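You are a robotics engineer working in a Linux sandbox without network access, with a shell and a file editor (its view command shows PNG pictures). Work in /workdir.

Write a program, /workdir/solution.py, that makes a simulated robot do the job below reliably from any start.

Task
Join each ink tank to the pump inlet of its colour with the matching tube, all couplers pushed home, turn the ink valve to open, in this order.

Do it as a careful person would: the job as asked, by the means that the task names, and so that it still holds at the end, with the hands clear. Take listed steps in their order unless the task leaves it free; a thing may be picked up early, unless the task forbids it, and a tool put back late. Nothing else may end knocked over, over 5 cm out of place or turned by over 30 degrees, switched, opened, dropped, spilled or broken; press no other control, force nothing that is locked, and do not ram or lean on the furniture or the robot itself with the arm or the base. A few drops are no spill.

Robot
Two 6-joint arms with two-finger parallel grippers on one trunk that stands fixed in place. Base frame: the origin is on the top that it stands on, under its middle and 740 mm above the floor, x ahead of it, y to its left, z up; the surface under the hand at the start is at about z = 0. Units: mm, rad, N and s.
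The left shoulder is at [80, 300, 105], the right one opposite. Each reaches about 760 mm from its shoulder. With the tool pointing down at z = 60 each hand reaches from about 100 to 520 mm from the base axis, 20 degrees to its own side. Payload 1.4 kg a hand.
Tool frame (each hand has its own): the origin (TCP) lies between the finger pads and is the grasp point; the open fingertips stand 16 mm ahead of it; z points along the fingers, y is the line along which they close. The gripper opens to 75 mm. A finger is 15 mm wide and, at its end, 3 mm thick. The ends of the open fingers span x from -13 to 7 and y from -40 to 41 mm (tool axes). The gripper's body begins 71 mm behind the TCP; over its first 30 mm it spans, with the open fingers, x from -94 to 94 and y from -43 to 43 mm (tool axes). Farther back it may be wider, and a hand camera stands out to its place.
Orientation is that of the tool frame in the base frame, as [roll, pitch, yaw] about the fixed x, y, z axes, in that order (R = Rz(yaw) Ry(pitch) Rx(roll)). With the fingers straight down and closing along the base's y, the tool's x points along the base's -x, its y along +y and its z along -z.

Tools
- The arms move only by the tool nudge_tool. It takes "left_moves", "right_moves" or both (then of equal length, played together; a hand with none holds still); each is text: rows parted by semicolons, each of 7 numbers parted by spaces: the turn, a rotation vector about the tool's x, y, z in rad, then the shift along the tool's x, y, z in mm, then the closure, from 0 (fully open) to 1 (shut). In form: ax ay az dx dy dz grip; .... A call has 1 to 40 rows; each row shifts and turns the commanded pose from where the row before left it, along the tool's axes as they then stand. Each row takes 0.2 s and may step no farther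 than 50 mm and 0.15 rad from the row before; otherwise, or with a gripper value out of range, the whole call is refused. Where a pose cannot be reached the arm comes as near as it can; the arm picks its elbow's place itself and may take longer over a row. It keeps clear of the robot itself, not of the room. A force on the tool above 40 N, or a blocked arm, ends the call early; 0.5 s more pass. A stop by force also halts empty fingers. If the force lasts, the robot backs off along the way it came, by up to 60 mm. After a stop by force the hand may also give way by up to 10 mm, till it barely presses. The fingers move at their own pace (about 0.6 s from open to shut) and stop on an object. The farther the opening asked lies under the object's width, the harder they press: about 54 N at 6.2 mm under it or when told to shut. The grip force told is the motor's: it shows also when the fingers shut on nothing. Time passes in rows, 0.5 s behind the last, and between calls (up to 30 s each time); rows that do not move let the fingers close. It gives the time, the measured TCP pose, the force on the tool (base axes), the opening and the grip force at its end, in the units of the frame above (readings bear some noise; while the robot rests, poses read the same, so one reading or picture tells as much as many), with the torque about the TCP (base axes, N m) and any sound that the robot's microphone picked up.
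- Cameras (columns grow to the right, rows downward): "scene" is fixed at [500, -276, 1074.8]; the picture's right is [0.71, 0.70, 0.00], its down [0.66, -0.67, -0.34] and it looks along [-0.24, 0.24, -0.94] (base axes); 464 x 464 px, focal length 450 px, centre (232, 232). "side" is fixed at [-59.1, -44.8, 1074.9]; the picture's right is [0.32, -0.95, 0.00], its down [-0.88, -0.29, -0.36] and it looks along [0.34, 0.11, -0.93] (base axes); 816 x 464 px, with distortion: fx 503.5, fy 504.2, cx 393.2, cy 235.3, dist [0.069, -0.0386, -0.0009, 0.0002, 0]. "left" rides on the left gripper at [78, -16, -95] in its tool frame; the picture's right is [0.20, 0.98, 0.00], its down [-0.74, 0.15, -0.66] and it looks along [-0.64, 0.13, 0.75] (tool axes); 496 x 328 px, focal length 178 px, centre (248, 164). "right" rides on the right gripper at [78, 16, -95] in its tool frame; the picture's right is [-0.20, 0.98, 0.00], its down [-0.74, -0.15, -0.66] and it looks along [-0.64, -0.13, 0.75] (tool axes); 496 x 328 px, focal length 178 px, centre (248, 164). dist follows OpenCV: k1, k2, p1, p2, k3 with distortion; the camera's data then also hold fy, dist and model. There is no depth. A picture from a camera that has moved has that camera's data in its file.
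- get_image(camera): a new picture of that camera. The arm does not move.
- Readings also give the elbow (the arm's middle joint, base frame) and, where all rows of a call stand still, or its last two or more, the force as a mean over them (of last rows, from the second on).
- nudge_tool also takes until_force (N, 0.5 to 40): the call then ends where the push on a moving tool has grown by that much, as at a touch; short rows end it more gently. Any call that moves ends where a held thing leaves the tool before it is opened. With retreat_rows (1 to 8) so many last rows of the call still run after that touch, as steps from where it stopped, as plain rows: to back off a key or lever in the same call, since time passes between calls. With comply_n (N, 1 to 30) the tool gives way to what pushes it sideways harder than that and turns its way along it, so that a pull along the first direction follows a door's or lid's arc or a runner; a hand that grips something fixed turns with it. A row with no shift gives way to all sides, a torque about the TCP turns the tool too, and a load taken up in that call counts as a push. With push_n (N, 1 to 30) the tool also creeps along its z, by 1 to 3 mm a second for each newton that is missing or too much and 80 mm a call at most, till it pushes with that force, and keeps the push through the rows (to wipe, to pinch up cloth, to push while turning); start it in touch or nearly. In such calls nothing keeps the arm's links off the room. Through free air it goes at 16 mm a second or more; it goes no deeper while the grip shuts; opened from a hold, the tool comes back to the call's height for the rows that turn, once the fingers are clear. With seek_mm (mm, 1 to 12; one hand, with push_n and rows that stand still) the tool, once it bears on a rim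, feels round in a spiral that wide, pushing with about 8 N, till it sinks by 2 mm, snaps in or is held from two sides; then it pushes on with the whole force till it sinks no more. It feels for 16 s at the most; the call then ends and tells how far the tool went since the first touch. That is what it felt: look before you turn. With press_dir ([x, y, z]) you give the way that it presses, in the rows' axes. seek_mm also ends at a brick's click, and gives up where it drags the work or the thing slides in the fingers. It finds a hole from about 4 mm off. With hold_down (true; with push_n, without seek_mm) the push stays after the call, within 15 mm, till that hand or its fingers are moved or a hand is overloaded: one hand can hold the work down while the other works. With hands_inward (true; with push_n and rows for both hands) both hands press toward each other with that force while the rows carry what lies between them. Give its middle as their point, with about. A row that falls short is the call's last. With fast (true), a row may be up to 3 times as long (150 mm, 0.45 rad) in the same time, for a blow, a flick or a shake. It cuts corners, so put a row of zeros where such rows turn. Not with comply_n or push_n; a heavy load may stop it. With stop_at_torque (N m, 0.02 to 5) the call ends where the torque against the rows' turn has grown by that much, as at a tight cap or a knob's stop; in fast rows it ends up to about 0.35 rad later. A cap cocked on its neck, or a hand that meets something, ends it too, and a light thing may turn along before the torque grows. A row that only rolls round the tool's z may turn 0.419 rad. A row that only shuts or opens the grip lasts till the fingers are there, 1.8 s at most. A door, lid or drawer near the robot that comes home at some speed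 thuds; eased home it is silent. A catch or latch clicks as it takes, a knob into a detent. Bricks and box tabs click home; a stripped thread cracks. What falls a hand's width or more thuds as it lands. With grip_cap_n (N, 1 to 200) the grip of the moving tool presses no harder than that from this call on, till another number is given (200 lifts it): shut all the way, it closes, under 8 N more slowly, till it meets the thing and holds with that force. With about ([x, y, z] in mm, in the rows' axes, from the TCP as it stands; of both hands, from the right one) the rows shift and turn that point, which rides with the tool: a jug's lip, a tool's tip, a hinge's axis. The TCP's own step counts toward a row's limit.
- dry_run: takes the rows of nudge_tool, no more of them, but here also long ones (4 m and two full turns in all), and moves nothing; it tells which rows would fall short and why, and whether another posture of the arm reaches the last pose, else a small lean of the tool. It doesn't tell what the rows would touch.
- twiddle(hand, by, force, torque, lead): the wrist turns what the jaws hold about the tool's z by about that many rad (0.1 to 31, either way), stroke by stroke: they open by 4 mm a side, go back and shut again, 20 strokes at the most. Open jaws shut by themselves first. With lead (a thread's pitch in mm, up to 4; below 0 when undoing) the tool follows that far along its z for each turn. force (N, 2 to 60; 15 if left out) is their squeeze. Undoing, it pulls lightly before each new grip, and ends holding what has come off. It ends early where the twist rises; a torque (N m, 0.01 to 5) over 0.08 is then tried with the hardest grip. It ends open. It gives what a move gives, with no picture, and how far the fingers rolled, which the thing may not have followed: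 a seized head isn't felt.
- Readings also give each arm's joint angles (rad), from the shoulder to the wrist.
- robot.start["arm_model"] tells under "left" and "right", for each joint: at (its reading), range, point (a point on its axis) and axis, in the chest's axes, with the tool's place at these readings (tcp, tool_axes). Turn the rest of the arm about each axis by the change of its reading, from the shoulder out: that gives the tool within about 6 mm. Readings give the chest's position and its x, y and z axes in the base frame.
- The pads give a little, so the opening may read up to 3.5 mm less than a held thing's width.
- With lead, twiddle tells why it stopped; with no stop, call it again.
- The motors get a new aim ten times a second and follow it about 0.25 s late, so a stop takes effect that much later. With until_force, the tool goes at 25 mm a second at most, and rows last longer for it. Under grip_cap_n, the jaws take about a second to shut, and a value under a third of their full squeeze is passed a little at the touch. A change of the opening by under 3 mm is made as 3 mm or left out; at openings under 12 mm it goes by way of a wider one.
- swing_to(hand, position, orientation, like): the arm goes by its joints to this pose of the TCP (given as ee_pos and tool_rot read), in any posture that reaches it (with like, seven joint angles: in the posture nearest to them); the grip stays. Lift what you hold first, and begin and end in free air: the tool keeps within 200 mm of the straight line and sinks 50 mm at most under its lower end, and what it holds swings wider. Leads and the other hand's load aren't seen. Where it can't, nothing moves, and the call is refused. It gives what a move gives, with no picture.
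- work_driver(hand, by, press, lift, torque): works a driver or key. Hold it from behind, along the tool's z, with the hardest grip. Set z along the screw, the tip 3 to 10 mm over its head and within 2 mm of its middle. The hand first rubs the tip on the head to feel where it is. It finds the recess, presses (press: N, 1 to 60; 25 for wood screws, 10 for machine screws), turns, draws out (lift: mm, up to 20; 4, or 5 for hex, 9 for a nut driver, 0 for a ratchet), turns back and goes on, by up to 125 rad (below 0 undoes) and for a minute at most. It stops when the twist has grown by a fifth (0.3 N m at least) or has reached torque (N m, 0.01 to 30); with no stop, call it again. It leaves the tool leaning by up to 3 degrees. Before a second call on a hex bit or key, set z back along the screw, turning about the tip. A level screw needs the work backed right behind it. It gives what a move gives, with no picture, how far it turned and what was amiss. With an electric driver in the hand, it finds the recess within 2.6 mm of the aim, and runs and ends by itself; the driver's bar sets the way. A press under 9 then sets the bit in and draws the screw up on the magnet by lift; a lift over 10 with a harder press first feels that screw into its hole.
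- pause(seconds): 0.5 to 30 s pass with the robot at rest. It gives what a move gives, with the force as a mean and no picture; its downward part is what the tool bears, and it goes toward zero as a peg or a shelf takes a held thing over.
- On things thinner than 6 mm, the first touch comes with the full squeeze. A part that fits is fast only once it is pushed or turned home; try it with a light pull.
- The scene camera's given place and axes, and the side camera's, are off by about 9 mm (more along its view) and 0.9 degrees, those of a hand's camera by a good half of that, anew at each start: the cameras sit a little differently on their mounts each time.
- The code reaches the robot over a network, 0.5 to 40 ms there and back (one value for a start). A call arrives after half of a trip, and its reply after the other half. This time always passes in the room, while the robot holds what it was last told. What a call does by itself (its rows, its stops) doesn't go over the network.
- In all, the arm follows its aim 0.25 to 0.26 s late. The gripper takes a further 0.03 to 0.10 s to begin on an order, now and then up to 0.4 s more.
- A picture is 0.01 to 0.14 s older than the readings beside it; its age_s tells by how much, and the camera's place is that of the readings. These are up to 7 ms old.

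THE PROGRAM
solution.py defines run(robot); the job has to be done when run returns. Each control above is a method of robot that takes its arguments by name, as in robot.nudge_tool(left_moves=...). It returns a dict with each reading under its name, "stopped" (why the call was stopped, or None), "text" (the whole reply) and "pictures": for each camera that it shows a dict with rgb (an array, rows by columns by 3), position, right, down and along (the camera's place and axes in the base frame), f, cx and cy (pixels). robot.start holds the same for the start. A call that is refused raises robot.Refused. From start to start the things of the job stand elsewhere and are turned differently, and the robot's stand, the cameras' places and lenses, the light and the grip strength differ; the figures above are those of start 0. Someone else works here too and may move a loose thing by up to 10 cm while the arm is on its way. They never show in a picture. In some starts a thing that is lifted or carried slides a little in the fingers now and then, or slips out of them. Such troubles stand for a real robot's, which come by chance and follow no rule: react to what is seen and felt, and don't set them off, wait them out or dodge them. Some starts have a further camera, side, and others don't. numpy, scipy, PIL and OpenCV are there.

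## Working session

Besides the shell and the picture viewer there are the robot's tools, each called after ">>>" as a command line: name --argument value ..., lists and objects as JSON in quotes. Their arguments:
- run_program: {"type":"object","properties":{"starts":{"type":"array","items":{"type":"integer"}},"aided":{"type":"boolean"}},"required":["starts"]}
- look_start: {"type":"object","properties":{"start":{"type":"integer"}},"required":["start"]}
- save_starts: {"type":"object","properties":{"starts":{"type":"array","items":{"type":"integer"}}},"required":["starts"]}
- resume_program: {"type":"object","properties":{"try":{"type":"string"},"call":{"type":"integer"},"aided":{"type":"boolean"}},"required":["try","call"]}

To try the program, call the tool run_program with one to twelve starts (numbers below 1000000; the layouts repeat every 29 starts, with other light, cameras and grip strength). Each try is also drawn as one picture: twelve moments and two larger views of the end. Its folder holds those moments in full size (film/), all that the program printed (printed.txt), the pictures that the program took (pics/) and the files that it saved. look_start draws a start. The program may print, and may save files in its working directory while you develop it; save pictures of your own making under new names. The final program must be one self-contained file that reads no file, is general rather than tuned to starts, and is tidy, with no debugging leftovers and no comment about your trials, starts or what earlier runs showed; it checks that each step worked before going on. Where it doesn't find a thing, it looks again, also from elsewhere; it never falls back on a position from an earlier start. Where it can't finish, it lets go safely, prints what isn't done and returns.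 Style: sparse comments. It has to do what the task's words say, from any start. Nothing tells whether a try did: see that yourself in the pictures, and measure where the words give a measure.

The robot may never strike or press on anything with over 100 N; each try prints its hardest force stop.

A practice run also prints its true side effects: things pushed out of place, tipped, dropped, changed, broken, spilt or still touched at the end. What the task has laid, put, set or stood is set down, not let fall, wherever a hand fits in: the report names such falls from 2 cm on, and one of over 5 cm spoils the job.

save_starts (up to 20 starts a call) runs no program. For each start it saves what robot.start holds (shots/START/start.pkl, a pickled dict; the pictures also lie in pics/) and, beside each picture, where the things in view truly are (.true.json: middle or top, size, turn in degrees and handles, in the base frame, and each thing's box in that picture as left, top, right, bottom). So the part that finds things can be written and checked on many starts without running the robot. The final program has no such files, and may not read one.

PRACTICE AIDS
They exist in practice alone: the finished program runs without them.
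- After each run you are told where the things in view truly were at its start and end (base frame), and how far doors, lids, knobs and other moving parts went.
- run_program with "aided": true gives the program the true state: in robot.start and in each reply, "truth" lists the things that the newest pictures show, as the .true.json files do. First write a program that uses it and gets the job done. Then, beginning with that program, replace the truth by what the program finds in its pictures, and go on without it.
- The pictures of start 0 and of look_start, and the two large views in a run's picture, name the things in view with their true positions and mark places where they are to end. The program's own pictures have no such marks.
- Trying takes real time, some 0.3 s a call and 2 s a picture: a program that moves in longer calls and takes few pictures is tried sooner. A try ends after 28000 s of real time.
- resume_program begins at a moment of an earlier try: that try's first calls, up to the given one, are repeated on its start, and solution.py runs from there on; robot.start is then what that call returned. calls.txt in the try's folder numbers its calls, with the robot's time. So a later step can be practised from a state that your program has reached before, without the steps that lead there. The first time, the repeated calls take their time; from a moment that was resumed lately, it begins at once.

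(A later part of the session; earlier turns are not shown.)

```bash
cd /workdir; cat src/e_job.py | head -560
```

```text
class Grasp(namedtuple("Grasp", "lean turn hold along slack")):
    """The hand's lean and its turn from the coupler's heading.

    The tool point hold meets the axis at along; the hand may come to rest too high by slack.
    """

    def on(self, coupler):
        tool = tool_pose((0, 0, 0), coupler.yaw + self.turn, self.lean)
        return shifted(tool, coupler.at(self.along) - tool[:3, :3] @ self.hold)


# The gripper's body needs the greater lean to clear the tanks, and the lesser one to clear the table.
PLUG_GRASPS = [Grasp(0.63, 0, (1.5, 0, 9.5), -5, 2), Grasp(0.735, 0, (1.5, 0, 10), -8.5, 2)]
SEATED_GRASP = Grasp(0.87, 0, (1.5, 0, 9), -7, 0)
SHIFT_GRASPS = [Grasp(lean, turn, (1, 0, 12), -3, 4) for turn in (0, np.pi) for lean in (0.45, 0.15, 0.65, -0.2)]
TUBE_GRASPS = [Grasp(lean, turn, (1, 0, 12), 0, 3) for lean in (0.15, 0.45, 0.7) for turn in (0, np.pi)]
TUBE_OPENING = 4.0

# "plug" takes a coupler to its socket. "shift" lays it at a spot, for a better grasp. "drag" pulls a piece of
# a tube over the table to a spot, to get its couplers into the open.
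Step = namedtuple("Step", "kind arm part grasp spot socket", defaults=[None])
EFFORT = {"plug": 0, "shift": 35, "drag": 80}
# Side is 1 if the socket is the left one of its colour, else -1. Other is the coupler at the tube's other end.
Task = namedtuple("Task", "end other socket side")


def plug_pose(held, socket, offset=(0, 0, 0), lean=0.0):
    """The tool pose that brings the held coupler's nose to the socket's mouth, plus an offset and more lean."""
    turn = tool_pose((0, 0, 0), 0, np.arctan2(held.axis[2], -held.axis[0]))[:3, :3]
    turn = rot(-Y * lean) @ rot(np.cross(turn @ held.axis, X)) @ turn
    return pose(turn, socket_at(socket) + offset - turn @ held.at(NOSE_END))


def extra_lean(panel, held, socket, most):
    """The least lean that keeps the hand clear when the held coupler is home, or None."""
    for lean in np.arange(0, most, 0.01):
        if panel.clearance(plug_pose(held, socket, X * HOME_DEPTH, lean)) > 4:
            return lean
    return None


def intrusion(arches, coupler):
    """How deep couplers lie in the ground taken by tubes that hang between these pairs of sockets."""
    deepest = np.full(coupler.centre.shape[:-1], -99.0)
    for sockets, (along, margin) in itertools.product(arches, ((-10, 36), (NOSE_END, 18))):
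        half = np.ptp(SOCKET_Y[sockets]) / 2
        depth = np.sqrt(max(2 * (TUBE_LENGTH / np.pi) ** 2 - half ** 2, 0))
        x, y, _ = (coupler.at(along) - (HOME_DEPTH - NOSE_END + TAIL_END, SOCKET_Y[sockets].mean(), 0)).T
        share = (abs(np.minimum(x, 0) / (depth + margin)) ** 2.2 + abs(y / (half + margin)) ** 2.2) ** (1 / 2.2)
        deepest = np.maximum(deepest, (1 - share) * (min(depth, half) + margin))
    return deepest


def sprung(anchor, place, side):
    """A coupler at this place, turned as the tube from the anchor turns it."""
    x, y, _ = place - anchor.centre
    bow = np.interp(np.hypot(x, y), (60, 180, 240, 300), (1.57, 1.22, 1.08, 0.6))
    return Coupler(anchor.colour, place, heading(np.arctan2(y, x) - side * bow))


def landing(task):
    """About where the tube's other coupler comes to lie when the first one is plugged."""
    x, y, _ = task.other.centre - socket_at(task.socket)
    place = np.array([np.clip(x, -195, -75), SOCKET_Y[task.socket] - task.side * np.clip(-task.side * y, 120, 200), BODY_R])
    return sprung(seated(task.end.colour, task.socket), place, -task.side)


def nearest_first(arms, y):
    return sorted(arms, key=lambda arm: -arm.side * (y + arm.model[7]))


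def check_hold(arm):
    if not 11 < arm.opening < 16:
        raise Trouble(f"the {arm.name} hand does not hold the coupler")


class Insertion:
    """Feels for a socket's mouth with the held coupler, and pushes the coupler home."""

    # Force, added lean and added yaw. Pushing a little downward as well spares the wrist.
    PUSHES = ((16, 0, 0), (20, 0, 0), (23, 0.03, 0), (26, 0.06, 0), (26, 0.06, 0.04), (26, 0.06, -0.04), (28, 0.09, 0))

    def __init__(self, arm, held, socket, lean):
        self.arm, self.held, self.socket, self.lean = arm, held, socket, lean
        self.tip, self.turn = held.at(NOSE_END), self.target(0, 0, 0)[:3, :3]
        self.grid = lattice(*[np.arange(-6, 6.1, 0.5)] * 2)
        radius = np.linalg.norm(self.grid, axis=-1)
        self.belief = np.exp(-radius ** 2 / 3) + 0.05 * np.exp(-radius ** 2 / 18)
        self.depths, arm.snapped = [0.0], False

    def target(self, *offset):
        return plug_pose(self.held, self.socket, offset, self.lean)

    def nose(self, tool):
        return carry(tool, self.tip) - socket_at(self.socket)

    def push(self, force, down=0.15, lean=0.0, yaw=0.0):
        self.arm.press(self.tip, rot((0, -lean, yaw)) @ self.turn, force * (X - down * Z))
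        note('    push', force, self.nose(self.arm.tool), wrench(self.arm, self.tip), 'SNAP' * self.arm.snapped)  #dbg

    def drive(self):
        """Pushes harder and harder till the coupler snaps in. Fails if the nose slides off instead."""
        start, drift = self.nose(self.arm.tool), 0
        for force, lean, yaw in self.PUSHES:
            if not self.arm.snapped and drift < 5:
                self.push(force, 0.35, lean, yaw)
                drift = np.linalg.norm((self.nose(self.arm.tool) - start)[1:])
        self.push(12)
        self.push(0)
        if drift >= 5 and not self.arm.snapped:
            raise Stopped(f"the {self.held.colour} coupler slid off its socket")

    def touch(self):
        """Tries the likeliest place of the mouth. Tells whether the coupler is in the socket."""
        arm, face = self.arm, np.median(self.depths)
        aim = self.grid.reshape(-1, 2)[np.argmax(cv2.GaussianBlur(self.belief, (0, 0), 2.5))]
        arm.move(self.target(-14, *aim), self.target(-5, *aim), pace=4)
        miss = np.clip(self.nose(arm.tool)[1:] - aim, -6, 6)
        arm.move(self.target(face + 1.5, *(aim - miss)), pace=2.5, free=False)
        note('   touch', aim, miss, self.nose(arm.tool))  #dbg
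        check_hold(arm)
        self.push(5)
        first = self.nose(arm.tool)[0]
        self.push(11)
        seen = self.nose(arm.loaded_tool(X * 11))
        note('    seen', seen)  #dbg
        if seen[0] > face + 2.5 or self.nose(arm.tool)[0] > first + 3.5:
            self.drive()
            if arm.snapped or self.nose(arm.tool)[0] > face + 6.5:
                return True
        else:
            self.push(0)
        self.belief *= 1 - 0.85 * np.exp(-(np.linalg.norm(self.grid - seen[1:], axis=-1) / 1.7) ** 4)
        self.depths.append(np.clip(seen[0], -2.5, 2.5))
        arm.move(shifted(arm.tool, -12 * X), pace=6)
        return False


class Planner:
    """Chooses the next step from what a set of views shows. The greater its daring, the less room it asks for."""

    def __init__(self, arms, panel, views, history, daring):
        self.arms, self.panel, self.history, self.daring = arms, panel, history, daring
        self.scene = Scene(views, panel)
        self.untied = [tube for tube in self.scene.tubes if not tube.plugged]
        self.hanging = [panel.sockets(colour) for colour in COLOURS if not panel.free(colour)]
        self.feet = np.array([arm.foot for arm in arms])
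        self.pluggers, self.effort = cache(self.pluggers), cache(self.effort)

    def tries(self, tube, kind):
        return sum(step.kind == kind for step in self.history[tube.colour])

    def can_grasp(self, arm, grasp, part, skip):
        tool = grasp.on(part)
        return (self.scene.obstruction(tool, skip) < grasp.slack + 3 * self.daring ** 2
                and self.panel.clearance(tool) > 1 and arm.reaches(tool, shifted(tool, Z * 50)))

    def can_lift(self, coupler):
        return self.scene.pinning(coupler) <= self.daring

    def pluggers(self, socket):
        """The arms and grasps with which a coupler can be pushed into this socket."""
        found, model = [], Coupler(None, (0, 0, 0), X)
        for arm, grasp in itertools.product(nearest_first(self.arms, SOCKET_Y[socket]), PLUG_GRASPS):
            held = model.moved(inv(grasp.on(model)))
            lean = extra_lean(self.panel, held, socket, 0.025)
            tool = plug_pose(held, socket, X * HOME_DEPTH, lean or 0)
            if lean is not None and arm.reaches(tool, shifted(tool, (-60, 0, 50))):
                found.append((arm, grasp))
        return found

    def holds(self, grasps, part, skip):
        return [(arm, grasp) for arm in nearest_first(self.arms, part.centre[1]) for grasp in grasps
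                if self.can_grasp(arm, grasp, part, skip)]

    def unease(self, coupler, arches, skip):
        """What speaks against leaving couplers where they are."""
        x, y, _ = coupler.centre.T
        cramped = np.maximum(260 - flat_gaps(coupler.centre, self.feet).min(1).reshape(np.shape(x)), 0)
        return (2.5 * np.clip(intrusion(arches, coupler) + 12, 0, 70) + 40 * self.scene.crowding(coupler, skip)
                + cramped / 2 + np.maximum(-225 - x, 0) + np.maximum(abs(y) - 480, 0))

    def plugs(self, task):
        coupler, tied = task.end, len(self.panel.free(task.end.colour)) == 1
        for arm, grasp in self.pluggers(task.socket) if self.can_lift(coupler) else ():
            if self.can_grasp(arm, grasp, coupler, self.scene.near(coupler, 30)):
                yield Step("plug", arm, coupler, grasp, coupler if tied else landing(task), task.socket)

    def spots(self, task, skip):
        """Places to lay a coupler, best first: those from which it can be plugged, however the tube turns it."""
        anchor, rated = task.other.centre, []
        tried = [task.end] + [step.spot for step in self.history[task.end.colour] if step.kind == "shift"]
        for x, apart in itertools.product(range(-85, -230, -20), range(60, 280, 20)):
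            spot = sprung(task.other, np.array([x, anchor[1] + task.side * apart, BODY_R]), task.side)
            span, haul = spot.apart(task.other), np.linalg.norm(spot.centre - socket_at(task.socket))
            if span < 275 and spot.apart(task.end) > 35:
                rated.append((self.unease(spot, self.hanging, skip) + haul / 10 + max(span - 220, 0) / 2 + 15 * abs(spot.yaw)
                              + sum(max(60 - spot.apart(other), 0) for other in tried), spot))
        rated.sort(key=lambda entry: entry[0])
        for turns in ((0.25, -0.25), (0,), ()):
            for _, spot in rated[:40]:
                outcomes = [spot.nudged(np.r_[0, 0, 0, 0, 0, turn]) for turn in turns]
                if all(any(self.can_grasp(*plugger, outcome, skip) for plugger in self.pluggers(task.socket))
                       for outcome in outcomes):
                    yield spot

    def shifts(self, task):
        coupler, moving = task.end, self.scene.near(task.end, TUBE_LENGTH / 2)
        holds = self.can_lift(coupler) and self.holds(SHIFT_GRASPS, coupler, self.scene.near(coupler, 30))
        for spot in self.spots(task, moving) if holds else ():
            for share, (arm, grasp) in itertools.product((1, 0.6), holds):
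                laid = Coupler(spot.colour, spot.centre, heading(share * spot.yaw))
                if self.can_grasp(arm, grasp, laid, moving):
                    yield Step("shift", arm, coupler, grasp, laid)
                    break

    def berths(self, tube, piece, arches):
        """Goals to drag a piece to, with how its couplers' lot changes and how far they turn as they trail it."""
        skip, free_ends = self.scene.near(piece), tube.ends[len(tube.plugged):]
        trailing = [end for end in free_ends if abs(end.station - piece.station) < TUBE_LENGTH / 2 + 35]
        if not trailing:
            return []
        goals = lattice(np.arange(-380, -120, 20), piece.centre[1] + np.arange(-240, 241, 20), (TUBE_R,)).reshape(-1, 3)
        pulls, lead = goals - piece.centre, piece.centre - np.mean([end.centre for end in trailing], 0)
        lengths = np.hypot(*pulls.T[:2])
        angles = wrapped(np.arctan2(pulls[:, 1], pulls[:, 0]) - np.arctan2(lead[1], lead[0]))
        turns = angles - 2 * np.arctan(np.tan(angles / 2) * np.exp(-lengths / np.linalg.norm(lead)))
        middle = abs(piece.station - TUBE_LENGTH / 2) / 2 if len(trailing) == 2 else 25
        costs, turned = lengths / 12 + 30 * abs(turns) + middle, rot(np.outer(turns, Z))
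        for end in trailing:
            outcomes = Coupler(end.colour, goals + turned @ (end.centre - piece.centre), turned @ end.axis)
            costs += self.unease(outcomes, arches, skip) - self.unease(end, arches, skip)
        for places in (goals, goals - pulls / 3, goals - 2 * pulls / 3, goals - turned @ lead / 2):
            costs += 10 * self.scene.crowding(Coupler(piece.colour, places, turned @ piece.axis), skip)
        good = (lengths > 35) & (abs(angles) < 1.4) & (flat_gaps(goals, self.feet).min(1) > 175)
        for anchor in tube.plugged:
            good &= flat_gaps(goals, anchor.at(TAIL_END))[:, 0] < 0.88 * piece.station
        return [(costs[k], piece, Coupler(piece.colour, goals[k], turned[k] @ piece.axis)) for k in np.flatnonzero(good)]

    def drags(self, tube, arches, worst=np.inf):
        """Ways to pull a tube's loose couplers clear of these arches, best first."""
        holds = {piece: self.holds(TUBE_GRASPS, piece, self.scene.near(piece, 45)) for piece in tube.pieces()}
        rated = [berth for piece in holds if holds[piece] for berth in self.berths(tube, piece, arches)]
        for cost, piece, spot in sorted(rated, key=lambda entry: entry[0])[:400]:
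            for arm, grasp in holds[piece] if cost < worst else ():
                skip = self.scene.near(piece)
                if self.can_grasp(arm, grasp, spot, skip):
                    way = [shifted(tool, Z * DRAG_Z) for tool in between(grasp.on(piece), grasp.on(spot), 6)]
                    if arm.reaches(*way) and all(self.scene.obstruction(tool, skip) < 3 for tool in way):
                        note('  berth', f'{cost:.0f}', piece.station)  #dbg
                        yield Step("drag", arm, piece, grasp, spot)
                        break

    def tasks(self, tube):
        """What is left to do for a tube; its left end is for the left socket."""
        free, (first, second) = self.panel.free(tube.colour), tube.ends
        if len(free) == 1:
            return [Task(second, first, free[0], np.sign(SOCKET_Y[free[0]] - first.centre[1]))]
        if np.cross(first.axis + second.axis + X / 2, first.centre - second.centre)[2] < 0:
            first, second = second, first
        return [Task(first, second, free[0], 1), Task(second, first, free[1], -1)]

    def risk(self, task, arches):
        """What speaks against beginning a tube with this task while these arches hang."""
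        reach, landed = socket_at(task.socket) - task.other.centre, landing(task)
        return (np.interp(-task.side * reach[1], (-30, 30), (0, 150)) + max(np.linalg.norm(reach) - 200, 0) / 8
                + np.interp(intrusion(arches, landed), (0, 30), (0, 100)))

    def covers(self, tube, other):
        """Whether the tube, once joined, would hang over a coupler of the other one."""
        return tube is not other and any(intrusion([self.panel.sockets(tube.colour)], end) > 5 for end in other.ends)

    def effort(self, tube, earlier):
        """What it takes to join a tube after these others; one that they would cover is dragged aside first."""
        if any(self.covers(other, tube) for other in earlier):
            return 80 + np.interp(flat_gaps([end.centre for end in tube.ends], self.feet).min(), (260, 340), (50, 0))
        arches = self.hanging + [self.panel.sockets(other.colour) for other in earlier]
        return min(self.risk(task, arches) for task in self.tasks(tube))

    def outlook(self, tube):
        """The least effort for the other loose tubes if this one is joined first."""
        return min(sum(self.effort(other, frozenset((tube, *order[:k]))) for k, other in enumerate(order))
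                   for order in itertools.permutations(set(self.untied) - {tube}))

    def options(self, tube):
        """Pairs of a cost and of steps that lead on with this tube. What has been tried often costs more."""
        tasks, base, covered = self.tasks(tube), 10 * len(self.history[tube.colour]), []
        risks = [0]
        if not tube.plugged:
            risks = [self.outlook(tube) + self.risk(task, self.hanging) for task in tasks]
            covered = [other for other in self.untied if self.covers(tube, other)]
        for other in covered:
            arches = [self.panel.sockets(colour) for colour in COLOURS if colour != other.colour]
            yield base + min(risks) + 45 * self.tries(other, "drag"), self.drags(other, arches, -10)
        base += 70 * len(covered) - 1000 * len(tube.plugged)
        for task, risk in zip(tasks, risks):
            if task.end in tube.loose:
                cost = base + risk + 15 * self.scene.crowding(task.end, self.scene.near(task.end))
                note(' option', cs(task.end), 'to', SOCKET_Y[task.socket], f'cost {cost:.0f} pin', self.scene.pinning(task.end), [o.colour for o in covered])  #dbg
                for kind, steps in (("plug", self.plugs(task)), ("shift", self.shifts(task))):
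                    yield cost + EFFORT[kind] + 25 * self.tries(tube, kind) + 100 * (len(tube.ends) > len(tube.plugged + tube.loose)), steps
        yield base + min(risks) + EFFORT["drag"] + 25 * self.tries(tube, "drag"), self.drags(tube, self.hanging)

    def steps(self, colours):
        """Possible steps for tubes of these colours, best first."""
        options = [option for tube in self.scene.tubes if tube.colour in colours for option in self.options(tube)]
        for _, steps in sorted(options, key=lambda option: option[0]):
            yield from itertools.islice(steps, 3)


class Job:
    def __init__(self, robot):
        self.panel = Panel()
        self.arms = [Arm(robot, name, self.panel) for name in SIDES]
        self.history = {colour: [] for colour in COLOURS}

    def use(self, arm):
        for other in self.arms:
            if other is not arm:
                other.park()
        return arm

    def find_panel(self):
        for shift in SURVEY_SHIFTS:
            with suppress(Trouble):
                views = [view for arm in self.arms[::-1] for view in self.use(arm).calibrate(*shift)]
                left, right = self.arms
                note('  panel', left.model[6:8], right.model[6:8], len(left.sightings), len(right.sightings))  #dbg
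                if min(len(left.sightings), len(right.sightings)) >= 3 and abs(left.model[7] - right.model[7]) < 28:
                    colours = read_colours(views)
                    if colours:
                        self.panel.colours = colours
                        return
        raise Trouble("the sockets were not found")

    def look_from(self, arm, places):
        views = []
        for place in places:
            target = arm.leant(place)
            if target is not None:
                self.use(arm).travel(target, FULL_OPENING)
                views.append(arm.look())
        return views

    def look_along(self, arm, places):
        """Views from places given across the robot's own middle, beginning at the nearer end."""
        places = sorted(((x, y - arm.model[7], z) for x, y, z in places), key=lambda place: place[1])
        return self.look_from(arm, places[::1 if arm.tool[1, 3] < places[len(places) // 2][1] else -1])

    def close_views(self, socket):
        """More and more views of a socket from near by."""
        y, views = SOCKET_Y[socket], []
        for place in ((-60, y, 125), (-45, y + 20, 135), (-90, y - 20, 120)):
            views += self.look_from(nearest_first(self.arms, y)[0], [place])
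            yield views

    def survey(self, variant=0):
        """Views of the whole table, from other places for each variant. Frees a socket that has lost its coupler."""
        back, aside = SURVEY_SHIFTS[variant % len(SURVEY_SHIFTS)]
        views = []
        for arm in sorted(self.arms, key=lambda arm: arm.parked):
            views += self.look_along(arm, [(x - back, arm.side * (y + aside), z) for x, y, z in TABLE_LOOKS])
        for socket in sorted(self.panel.plugged):
            sets = itertools.chain([views], self.close_views(socket))
            if not any(is_plugged(some, self.panel.colours[socket], socket) for some in sets):
                note('LOST', socket)  #dbg
                self.panel.plugged.discard(socket)
        return views

    def glance(self, y):
        """Views of the table around this y."""
        arm = min(nearest_first(self.arms, y), key=lambda arm: arm.parked or arm.side * (y + arm.model[7]) < -40)
        y += arm.model[7]
        return self.look_along(arm, [(-195, y - 90, 140), (-85, y - 30, 135), (-140, y + 30, 130), (-195, y + 90, 140)])

    def choose(self, steps):
        """The first of the steps that the arm can get to without meeting the robot itself, or None."""
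        for step in steps:
            if self.use(step.arm).clears_itself(*step.arm.route(step.grasp.on(step.part))):
                return step
            note('  refused', step.kind, step.arm.name, cs(step.part))  #dbg
        return None

    @staticmethod
    def approach(step, find):
        """Brings the open fingers round the step's part, finding it anew on the way down. Returns it."""
        arm, part = step.arm, step.part
        for height in (45, 20):
            above_it = shifted(step.grasp.on(part), Z * height - 8 * part.axis * np.cos(step.grasp.turn))
            if height == 45:
                arm.travel(above_it, GRASP_OPENING)
            else:
                arm.move(above_it, pace=15)
            miss = arm.tool[:3, 3] - above_it[:3, 3]
            part = find(arm.look(), part)
            if part is None:
                raise Trouble(f"the {step.part.colour} tube is not where it was seen")
            note('  pre', height, cs(part), miss)  #dbg
            mark(part)  #dbg
        arm.settle(step.grasp.on(part), np.clip(0.6 * miss, -1.5, 1.5))
        return part

    def pick(self, step):
        """Takes the coupler up. Returns it in the tool frame."""
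        arm, coupler = step.arm, self.approach(step, refit)
        arm.set_opening(0)
        note('  closed', arm.opening, dg(difference(arm.tool, step.grasp.on(coupler))))  #dbg
        check_hold(arm)
        held = coupler.moved(inv(arm.tool))
        arm.move(shifted(arm.tool, Z * (CARRY_Z - coupler.centre[2])), pace=15)
        check_hold(arm)
        return Coupler(held.colour, held.centre * [1, 0, 1], unit(held.axis * [1, 0, 1]))

    def drag(self, step):
        """The grip is so light that the tube slips before it can pull a plugged coupler out."""
        arm, goal = step.arm, step.grasp.on(step.spot)
        self.approach(step, refit_piece)
        arm.set_opening(TUBE_OPENING)
        note('  pinched', arm.opening, arm.squeeze)  #dbg
        if arm.squeeze < 0.8:
            raise Trouble(f"the {arm.name} hand does not hold the tube")
        arm.move(shifted(arm.tool, Z * DRAG_Z), shifted(goal, Z * DRAG_Z), shifted(goal, Z * 3), pace=15)
        note('  dragged', arm.opening, arm.squeeze)  #dbg

    @staticmethod
    def bring(arm, held, target):
        """Carries the coupler, low and clear of the plugged ones, to a tool pose."""
        def on_the_way(tool):
            coupler = held.moved(tool)
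            return shifted(tool, (min(0, CARRY_X - NOSE_END - coupler.centre[0]), 0, CARRY_Z - coupler.centre[2]))

        arm.move(*arm.sweep(on_the_way(arm.tool), on_the_way(target)), target, pace=20)

    def measure(self, arm, held, socket):
        """Finds the coupler in the fingers, with the table behind it."""
        fits = []
        for offset in ((CARRY_X, 0, 18), (CARRY_X - 20, 20, 30)):
            targets = [plug_pose(held, socket, offset, lean) for lean in (-0.45, -0.3, -0.15, 0)]
            self.bring(arm, held, next((t for t in targets if arm.reaches(t) and self.panel.clearance(t) > 6), targets[-1]))
            check_hold(arm)
            fits.append(fit_held(arm.look(), held, (2.5, 0.04)))
            note('  held', cs(held), '->', cs(fits[-1]), arm.opening)  #dbg
            mark(fits[-1].moved(arm.tool))  #dbg
            if fits[-1].quality > 0.45:
                break
        best = max(fits, key=lambda fit: fit.quality)
        if best.quality < 0.33:
            raise Trouble(f"the {held.colour} coupler does not sit well in the fingers")
        return best

    def plug(self, arm, held, socket):
        for _ in range(3):
            held = self.measure(arm, held, socket)
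            lean = extra_lean(self.panel, held, socket, 0.075)
            if lean is None:
                raise Trouble("the hand would touch a tank")
            insertion = Insertion(arm, held, socket, lean)
            arm.move(insertion.target(-40, 0, 8), insertion.target(-16, 0, 0), pace=15)
            arm.look()
            with suppress(Stopped):
                if any(insertion.touch() for _ in range(5)):
                    return
            check_hold(arm)
            arm.move(shifted(arm.tool, -25 * X), pace=8)
        raise Trouble(f"the {held.colour} coupler does not go in")

    def push_home(self, arm, socket, depth):
        """Takes a new hold of a coupler that is in its socket, and pushes it in."""
        coupler = seated(self.panel.colours[socket], socket, depth)
        tool = SEATED_GRASP.on(coupler)
        self.use(arm).travel(shifted(tool, (-15, 0, 30)), GRASP_OPENING)
        arm.look()
        arm.settle(tool)
        arm.set_opening(0)
        try:
            check_hold(arm)
            Insertion(arm, coupler.moved(inv(arm.tool)), socket, 0).drive()
        finally:
            self.let_go(arm)

    def lay(self, arm, held, grasp, spot):
        tool = grasp.on(spot)
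        tool = shifted(tool, Z * max(0, spot.centre[2] + 1 - held.moved(tool).centre[2]))
        self.bring(arm, held, shifted(tool, Z * 25))
        arm.move(tool, pace=8, free=False)

    @staticmethod
    def let_go(arm):
        arm.set_opening(max(GRASP_OPENING, arm.opening + 8 * (arm.grip == 1)))
        back = -arm.tool[:3, 2] * [1, 1, 0]
        arm.move(shifted(arm.tool, 18 * back + 14 * Z), shifted(arm.tool, 40 * back + 50 * Z), pace=12)

    def take(self, step):
        """Does a step. If it fails, a coupler that is in the hand goes back to where it lay."""
        note('STEP', step.kind, step.arm.name, cs(step.part), 'to', step.socket is not None and SOCKET_Y[step.socket], np.array(step.grasp[:2]), cs(step.spot), 't', step.arm.reply['t'])  #dbg
        arm, history = self.use(step.arm), self.history[step.part.colour]
        history.append(step)
        try:
            if step.kind == "drag":
                self.drag(step)
            elif step.kind == "shift":
                self.lay(arm, self.pick(step), step.grasp, step.spot)
            else:
                self.plug(arm, self.pick(step), step.socket)
                self.panel.plugged.add(step.socket)
                history.clear()
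        except Trouble:
            if arm.grip == 1 and arm.opening > 2 and arm.tool[2, 3] > step.part.centre[2] + 22:
                self.lay(arm, step.part.moved(inv(step.grasp.on(step.part))), step.grasp, step.part)
            raise
        finally:
            self.let_go(arm)
        if step.kind == "plug" and not arm.snapped:
            self.push_home(arm, step.socket, HOME_DEPTH - 2)

    def all_home(self):
        """Looks at every socket, and pushes in a coupler that stands out. Tells whether all were home."""
        views, sound = self.survey(), True
        for socket in sorted(self.panel.plugged):
            for some in itertools.chain([views], self.close_views(socket)):
                out = standing_out(some, self.panel.colours[socket], socket)
                if out is not None and out <= 2.5:
                    break
            note('  seat', socket, self.panel.colours[socket], out, len(some) * (some is not views))  #dbg
            if out is not None and out > 2.5:
                arm = nearest_first(self.arms, SOCKET_Y[socket])[0]
                self.push_home(arm, socket, HOME_DEPTH - out)
                sound &= not arm.snapped
        return sound and not self.unjoined()

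    def unjoined(self):
        return [colour for colour in COLOURS if self.panel.free(colour)]

    def next_step(self, last):
        """Goes on with the tube of the last step if a glance shows how, else plans from the whole table."""
        colour = last and last.part.colour
        if last and len(self.history[colour]) < 3 and (len(self.panel.free(colour)) == 1 or last.kind == "shift"):
            planner = Planner(self.arms, self.panel, self.glance(last.spot.centre[1]), self.history, 0)
            step = self.choose(itertools.takewhile(lambda step: step.kind != "drag", planner.steps([colour])))
            planned(planner, step)  #dbg
            if step:
                return step
        for variant, daring in enumerate((0, 0, 1, 2)):
            views = self.survey(variant + sum(map(len, self.history.values())) // 6)
            begun = [colour for colour in COLOURS if len(self.panel.free(colour)) == 1]
            tried = max(len(self.history[colour]) for colour in self.unjoined())
            planner = Planner(self.arms, self.panel, views, self.history, min(max(daring, tried // 4), 2))
            step = self.choose(planner.steps(begun if begun and daring < 2 else self.unjoined()))
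            planned(planner, step)  #dbg
            if step:
                return step
        return None

    def join_tubes(self):
        step = None
        for _ in range(60):
            try:
                if not self.unjoined() and self.all_home():
```

```bash
cd /workdir; sed -n 560,700p src/e_job.py; cat src/d_arm.py
```

```text
                if not self.unjoined() and self.all_home():
                    return
                if self.unjoined():
                    step = self.next_step(step)
                    if step is None:
                        break
                    self.take(step)
            except Trouble as trouble:
                print(f"Trying again: {trouble}.")
                note('TROUBLE', trouble)  #dbg
        missing = ", ".join(self.unjoined())
        raise Trouble(f"these tubes are not joined: {missing}" if missing else "a coupler may not be home")

    def find_lever(self, arm):
        for x, y, z in ((-40, 20, 170), (-60, 0, 150), (-20, 35, 180), (-40, -20, 170)):
            for view in self.look_from(arm, [(x, y * arm.side, z)]):
                bearing = lever_bearing(view)
                note('  lever', bearing and np.degrees(bearing))  #dbg
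                if bearing is not None:
                    return bearing
        raise Trouble("the valve's lever was not found")

    def lever_hand(self):
        """An arm, and a turn of its tool, with which the fingertips can follow the lever."""
        places = [HUB + LEVER_REACH * heading(bearing) + Z * z for bearing in (-0.9, -2, -3) for z in (0, 35)]
        for lean, arm, yaw in itertools.product((0.45, 0.6, 0.75), self.arms[::-1], (0.35, 0, 0.7)):
            tools = [tool_pose(place, -arm.side * yaw, lean) for place in places]
            if arm.reaches(*tools) and min(map(self.panel.clearance, tools)) > 5:
                return arm, tools[0][:3, :3]
        raise Trouble("the valve is out of reach")

    def push_lever(self, arm, turn, bearing):
        """Pushes the lever round with the shut fingers till it meets its stop."""
        def place(angle):
            return HUB + LEVER_REACH * heading(angle) - 1.5 * Z

        def angle_now():
            return bearing_of(carry(arm.tool, pad) - HUB)

        pad, force = Z * 12, 0
        start = pose(turn, place(bearing + 0.6) - turn @ pad)
        arm.travel(shifted(start, Z * 35), 0)
        arm.move(start, pace=8)
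        for _ in range(30):
            angle = angle_now()
            arm.press(pad, turn, force * heading(angle - 0.1 - np.pi / 2), place(angle - 0.15) - carry(arm.tool, pad))
            note('    turn', force, np.degrees(angle_now()).round(), carry(arm.tool, pad), wrench(arm, pad), arm.reply['text'].split('left_ee')[0][:80], arm.reply['text'].split('chest axes')[-1][50:150])  #dbg
            if angle - angle_now() < 0.06:
                force += 1.5
            if force > (6 if angle < LEVER_OPEN + 0.5 else 14) or angle < LEVER_OPEN:
                break
        arm.press(pad, turn, 0 * X)
        back = pose(turn, place(angle_now() + 0.3) - turn @ pad)
        arm.move(back, shifted(back, Z * 45), pace=10)

    def open_valve(self):
        arm, turn = self.lever_hand()
        for _ in range(5):
            bearing = self.find_lever(arm)
            if bearing < LEVER_OPEN + 0.08:
                return
            try:
                self.push_lever(arm, turn, bearing)
            except Stopped:
                arm.move(shifted(arm.tool, Z * 45))
        raise Trouble("the valve does not turn")


def run(robot):
    job = Job(robot)
    try:
        job.find_panel()
        job.join_tubes()
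        job.open_valve()
    except (Trouble, robot.Refused) as trouble:
        print(f"Not done: {trouble}; the valve is not open.")
        note('FAILED', trouble)  #dbg
    for arm in job.arms:
        try:
            arm.park()
        except (Trouble, robot.Refused) as trouble:
            print(f"The {arm.name} arm is not drawn back: {trouble}.")


class Arm:
    """One arm: learns how its readings and its soft joints err, and moves in the panel frame."""

    def __init__(self, robot, name, panel):
        self.robot, self.name, self.side, self.panel = robot, name, SIDES[name], panel
        start = robot.start
        chest = pose(np.array(start["chest axes"]).T, start["chest position"])
        self.chain = Chain(start["arm_model"][name], chest)
        self.snapped = False
        self.read(start)
        self.mount = inv(self.chain.forward(self.q)) @ camera_pose(start["pictures"][name])
        self.command, self.grip, self.parked = self.q.copy(), 0.0, True
        self.forget()

    def read(self, reply):
        self.opening, self.squeeze = reply[self.name + "_opening"], reply[self.name + "_finger_force"]
        self.reply = reply  #dbg
        self.snapped |= "snap" in reply["text"]
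        turn = Rotation.from_euler("xyz", reply[self.name + "_tool_rot"]).as_matrix()
        joints = np.array(reply[self.name + "_joint angles"])[self.chain.used]
        refined = self.chain.inverse(pose(turn, reply[self.name + "_ee_pos"]), joints)
        self.q = joints if refined is None else refined

    @staticmethod
    def panel_pose(model):
        return pose(rot(Z * model[8]), (PANEL_GUESS_X + model[6], model[7], 0))

    def predicted(self, q, model):
        return inv(self.panel_pose(model)) @ self.chain.forward(q + model[:6]) @ nudged(np.eye(4), model[9:])

    @property
    def tool(self):
        return nudged(self.predicted(self.q, self.model), self.local)

    @property
    def foot(self):
        return carry(inv(self.panel_pose(self.model)), self.chain.points[0] * [1, 1, 0])

    def elbow_room(self, q):
        """How far the hand is from its own arm's column and upper arm, and from the robot's mast."""
        tool, _, (foot, shoulder, elbow, *_) = self.chain.links(q)
        limbs = np.r_[np.linspace(foot * [1, 1, 0], shoulder, 6), np.linspace(shoulder, elbow, 14)]
        gaps = cdist(carry(tool, HAND_BALLS[:, :3] * [1, self.side, 1]), limbs).min(1) - HAND_BALLS[:, 3]
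        return min(gaps.min(), flat_gaps(carry(tool, HAND), (0, 0, 0)).min() - MAST_R)

    def solve(self, target, q, margin):
        """The joint readings near q at which the tool would be at the target, or None."""
        seat = nudged(np.eye(4), self.model[9:])
        q = self.chain.inverse(self.panel_pose(self.model) @ nudged(target, -self.local) @ inv(seat),
                               q + self.model[:6], -0.6)
        if q is None:
            return None
        q = q - self.model[:6]
        return q if np.all((q > self.chain.low + margin) & (q < self.chain.high - margin)) else None

    def reaches(self, *targets):
        q = self.chain.zero
        for target in targets:
            q = self.solve(target, q, 0.06)
            if q is None or q[2] < LEAST_ELBOW or self.elbow_room(q) < 12:
                return False
        return True

    def leant(self, position):
        """The tool pose at this place with the least lean that is in reach, or None."""
        for lean in np.arange(0, 0.9, 0.1):
            tool = tool_pose(position, 0, lean)
            if self.reaches(tool) and self.panel.clearance(tool) > 8:
                return tool
        return None

    def rows(self, commands):
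        last, rows = self.chain.forward(self.command), []
        for command in commands:
            target = self.chain.forward(command)
            change = difference(target, last)
            count = int(max(np.linalg.norm(change[:3]) / 48, np.linalg.norm(change[3:]) / 0.145)) + 1
            for part in between(last, target, count):
                step, last = inv(last) @ part, part
                rows.append(" ".join(f"{v:.5f}" for v in (*rotvec(step[:3, :3]), *step[:3, 3], self.grip)))
        return rows

    def play(self, commands, free=True):
        """Runs through these joint commands; free tells that nothing bears on the hand at the end."""
        rows, self.parked = self.rows(commands), False
        for first in range(0, len(rows), 40):
            reply = self.robot.nudge_tool(**{self.name + "_moves": ";".join(rows[first:first + 40])})
            self.read(reply)
            if reply["stopped"] or "out of reach" in reply["text"]:
                self.command = self.q.copy()
                note('   STOP', reply['stopped'] or reply['text'][-300:], 'snap' in reply['text'], self.tool[:3, 3])  #dbg
                raise Stopped(f"the {self.name} arm was stopped: {reply['stopped'] or 'out of reach'}")
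        self.command = commands[-1]
        if free:
            self.command = self.q + np.clip(self.command - self.q, -2.2 * DEAD_BAND, 2.2 * DEAD_BAND)

    def with_room(self, target, q):
        """Joint readings near q for the target, or for a place farther out if the hand would meet the robot there."""
        away = unit(unit((target[:3, 3] - self.foot) * [1, 1, 0]) + X)
        for distance in range(0, 100, 8):
            q = self.solve(shifted(target, distance * away), q, -0.4)
            if q is None or self.elbow_room(q) > 6:
                break
        return q

    def commands(self, targets, pace):
        """Joint commands along straight lines through the targets, ahead of them by the joints' friction."""
        last, poses, path = self.tool, [], [self.q]
        for target in targets:
            change = difference(target, last)
            count = int(max(np.linalg.norm(change[:3]), np.linalg.norm(change[3:]) * 300) / pace) + 1
            poses, last = poses + between(last, target, count), target
        for part in poses:
            solved = self.with_room(part, path[-1])
            if solved is not None:
                path += list(np.linspace(path[-1], solved, int(abs(solved - path[-1]).max() / 0.3) + 2)[1:])
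        if solved is None:
            raise Trouble(f"the {self.name} arm cannot reach that pose")
        lead, rest, commands = self.command - self.q, self.q, []
        for q in path[1:]:
            moving = abs(q - rest) > 0.002
            lead = np.where(moving, np.sign(q - rest) * DEAD_BAND, np.clip(lead, -DEAD_BAND, DEAD_BAND))
            commands.append(np.clip(q + lead, self.chain.low + 0.01, self.chain.high - 0.01))
            rest = np.where(moving, q, rest)
        return commands

    def move(self, *targets, opening=None, pace=35, free=True):
        commands = self.commands(targets, pace)
        if opening is not None:
            self.grip = 1 - opening / FULL_OPENING
        self.play(commands, free)

    def settle(self, target, miss=np.zeros(3)):
        """Eases to a pose near things, allowing for the expected miss, and corrects what is left of it."""
        for _ in range(2):
            self.move(shifted(target, -miss), pace=8, free=False)
            left = (self.tool - target)[:3, 3]
            note('  at', dg(difference(self.tool, target)), self.reply[self.name + '_wrist_force'])  #dbg
            if np.linalg.norm(left) < 1.8:
                return
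            miss = miss + np.clip(0.7 * left, -2.5, 2.5)

    def sweep(self, start, end):
        """Poses from one to another that swing round the arm's foot, as its joints do."""
        def polar(tool):
            x, y, z = tool[:3, 3] - self.foot
            bearing = np.arctan2(y, x)
            return np.array([bearing, wrapped(yaw_of(tool) - bearing), lean_of(tool), np.hypot(x, y), z])

        count, poses = int(abs(polar(end) - polar(start))[:2].max() / 0.5) + 2, []
        for bearing, turn, lean, radius, z in np.linspace(polar(start), polar(end), count)[1:-1]:
            x, y, _ = self.foot + radius * heading(bearing)
            poses.append(tool_pose((min(x, TRAVEL_X), y, z), bearing + turn, lean))
        return [start, *poses, end]

    def route(self, target):
        """Poses that lead up, across and on to the target, clear of the panel and the tubes."""
        def aloft(t, x):
            return pose(t[:3, :3], (min(t[0, 3], x), t[1, 3], max(t[2, 3], TRAVEL_Z)))

        across = self.sweep(aloft(self.tool, TRAVEL_X), aloft(target, TRAVEL_X))
        return [aloft(self.tool, np.inf), *across, aloft(target, np.inf), target]

    def travel(self, target, opening=None):
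        self.move(*self.route(target), opening=opening, pace=44)

    def clears_itself(self, *targets):
        try:
            rows = self.rows(self.commands(targets, 150))
        except Trouble:
            return False
        return "short" not in self.robot.dry_run(**{self.name + "_moves": ";".join(rows[:40])})["text"]

    def park(self):
        if not self.parked:
            self.travel(inv(self.panel_pose(self.model)) @ tool_pose((260, self.side * 430, 150), 0, 0.2))
            self.parked = True

    def set_opening(self, opening):
        self.grip = 1 - opening / FULL_OPENING
        self.play([self.command], free=False)

    def press(self, point, turn, force, shift=0):
        """Pushes with a point of the tool frame, at its present place plus a shift, with the tool so turned."""
        q = self.solve(pose(turn, carry(self.tool, point) + shift - turn @ point), self.q, -0.1)
        if q is None:
            raise Trouble(f"the {self.name} arm cannot push there")
        wrench = np.r_[force, np.cross(self.chain.forward(q)[:3, :3] @ point, force)]
        loaded = q + self.chain.jacobian(q).T @ wrench / STIFFNESS
        self.play(list(np.linspace(self.command, loaded, 4)[1:]), free=False)

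    def picture(self):
        reply = self.robot.get_image(camera=self.name)
        self.snapped |= "snap" in reply["text"]
        view = View(reply["pictures"][self.name], self.tool @ self.mount, self.mount, self.opening)
        keep(self, view)  #dbg
        return view

    def learn(self, q, camera, information):
        """Refits joint offsets, the panel's place and the hand's seat to the sightings of the face."""
        spread = np.linalg.inv(information + np.diag(1 / (10 * MODEL_SPREAD) ** 2)) + np.diag(MODEL_SPREAD ** 2)
        self.sightings.append((q, camera, np.linalg.inv(np.linalg.cholesky(spread))))
        kept = self.sightings[:8] + self.sightings[8:][-12:]

        def cost(model):
            misses = [weight @ difference(self.predicted(q, model) @ self.mount, seen) for q, seen, weight in kept]
            return np.r_[softened(np.ravel(misses), 2.5), model / MODEL_PRIOR]

        if len(kept) == 1:
            self.model[6:8] += (self.predicted(q, self.model) @ self.mount - camera)[:2, 3]
        self.model = least_squares(cost, self.model, x_scale=MODEL_PRIOR, max_nfev=8 if len(kept) < 8 else 3).x

    def register(self, view, q):
        """Corrects the view's camera pose from the face. Returns how many of the face's edges fit."""
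        reaches = (6, 4, 2.5, 2) if len(self.sightings) >= 6 else (10, 6, 4, 2.5, 2)
        found = track_face(view, self.panel, MODEL_SPREAD * 7, reaches)
        view.tracked = bool(found)  #dbg
        if not found:
            return 0
        camera, information, edges = found
        self.learn(q, camera, information)
        expected = self.predicted(q, self.model) @ self.mount
        gain = np.linalg.solve(information + np.diag(1 / MODEL_SPREAD ** 2), information)
        view.camera = nudged(expected, gain @ difference(camera, expected))
        self.local = difference(view.tool, self.predicted(q, self.model))
        return edges

    def look(self):
        view = self.picture()
        self.register(view, self.q)
        return view

    def loaded_tool(self, force):
        """Where the tool is while a push bends the arm."""
        view = self.picture()
        view.camera = shifted(view.camera, -force * BENDING)
        found = track_face(view, self.panel, MODEL_SPREAD * 2, (4, 2.5, 2))
        view.tracked = bool(found)  #dbg
        if found:
            view.camera = found[0]
        return view.tool

    def forget(self):
        self.model, self.local, self.sightings = np.zeros(15), np.zeros(6), []

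    def register_all(self, shots, first, camera):
        """Learns the model afresh, from a guess at one view's camera pose. Returns each view's fitting edges."""
        self.forget()
        first.camera = camera
        edges = {first: self.register(first, shots[first])}
        for view in [*shots] * 2 if edges[first] else ():
            if not edges.get(view):
                view.camera = nudged(self.predicted(shots[view], self.model), self.local) @ self.mount
                edges[view] = self.register(view, shots[view])
        note('  guess', self.model[6:8], list(map(int, edges.values())))  #dbg
        return edges

    def calibrate(self, back, aside):
        """Finds the panel from several places. Returns the views that show its face."""
        self.forget()
        shots = {}
        for x, y, z, yaw, lean in FIRST_LOOKS:
            self.move(tool_pose((x - back, self.side * (y + aside), z), self.side * yaw, lean), opening=FULL_OPENING)
            shots = {self.picture(): self.q, **shots}
        mount = find_mount([*shots], self.mount)
        self.mount = self.mount if mount is None else mount
        for view, q in shots.items():
            view.mount, view.camera = self.mount, self.predicted(q, self.model) @ self.mount
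            view.hand = view.hand_mask()
        # The sockets repeat, so a single view can mislead: keep the guess that fits all views best.
        guesses = [(view, camera) for view in shots if (camera := find_face(view)) is not None]
        if not guesses:
            return []
        best = max(guesses, key=lambda guess: sum(self.register_all(shots, *guess).values()))
        return [view for view, edges in self.register_all(shots, *best).items() if edges]
```

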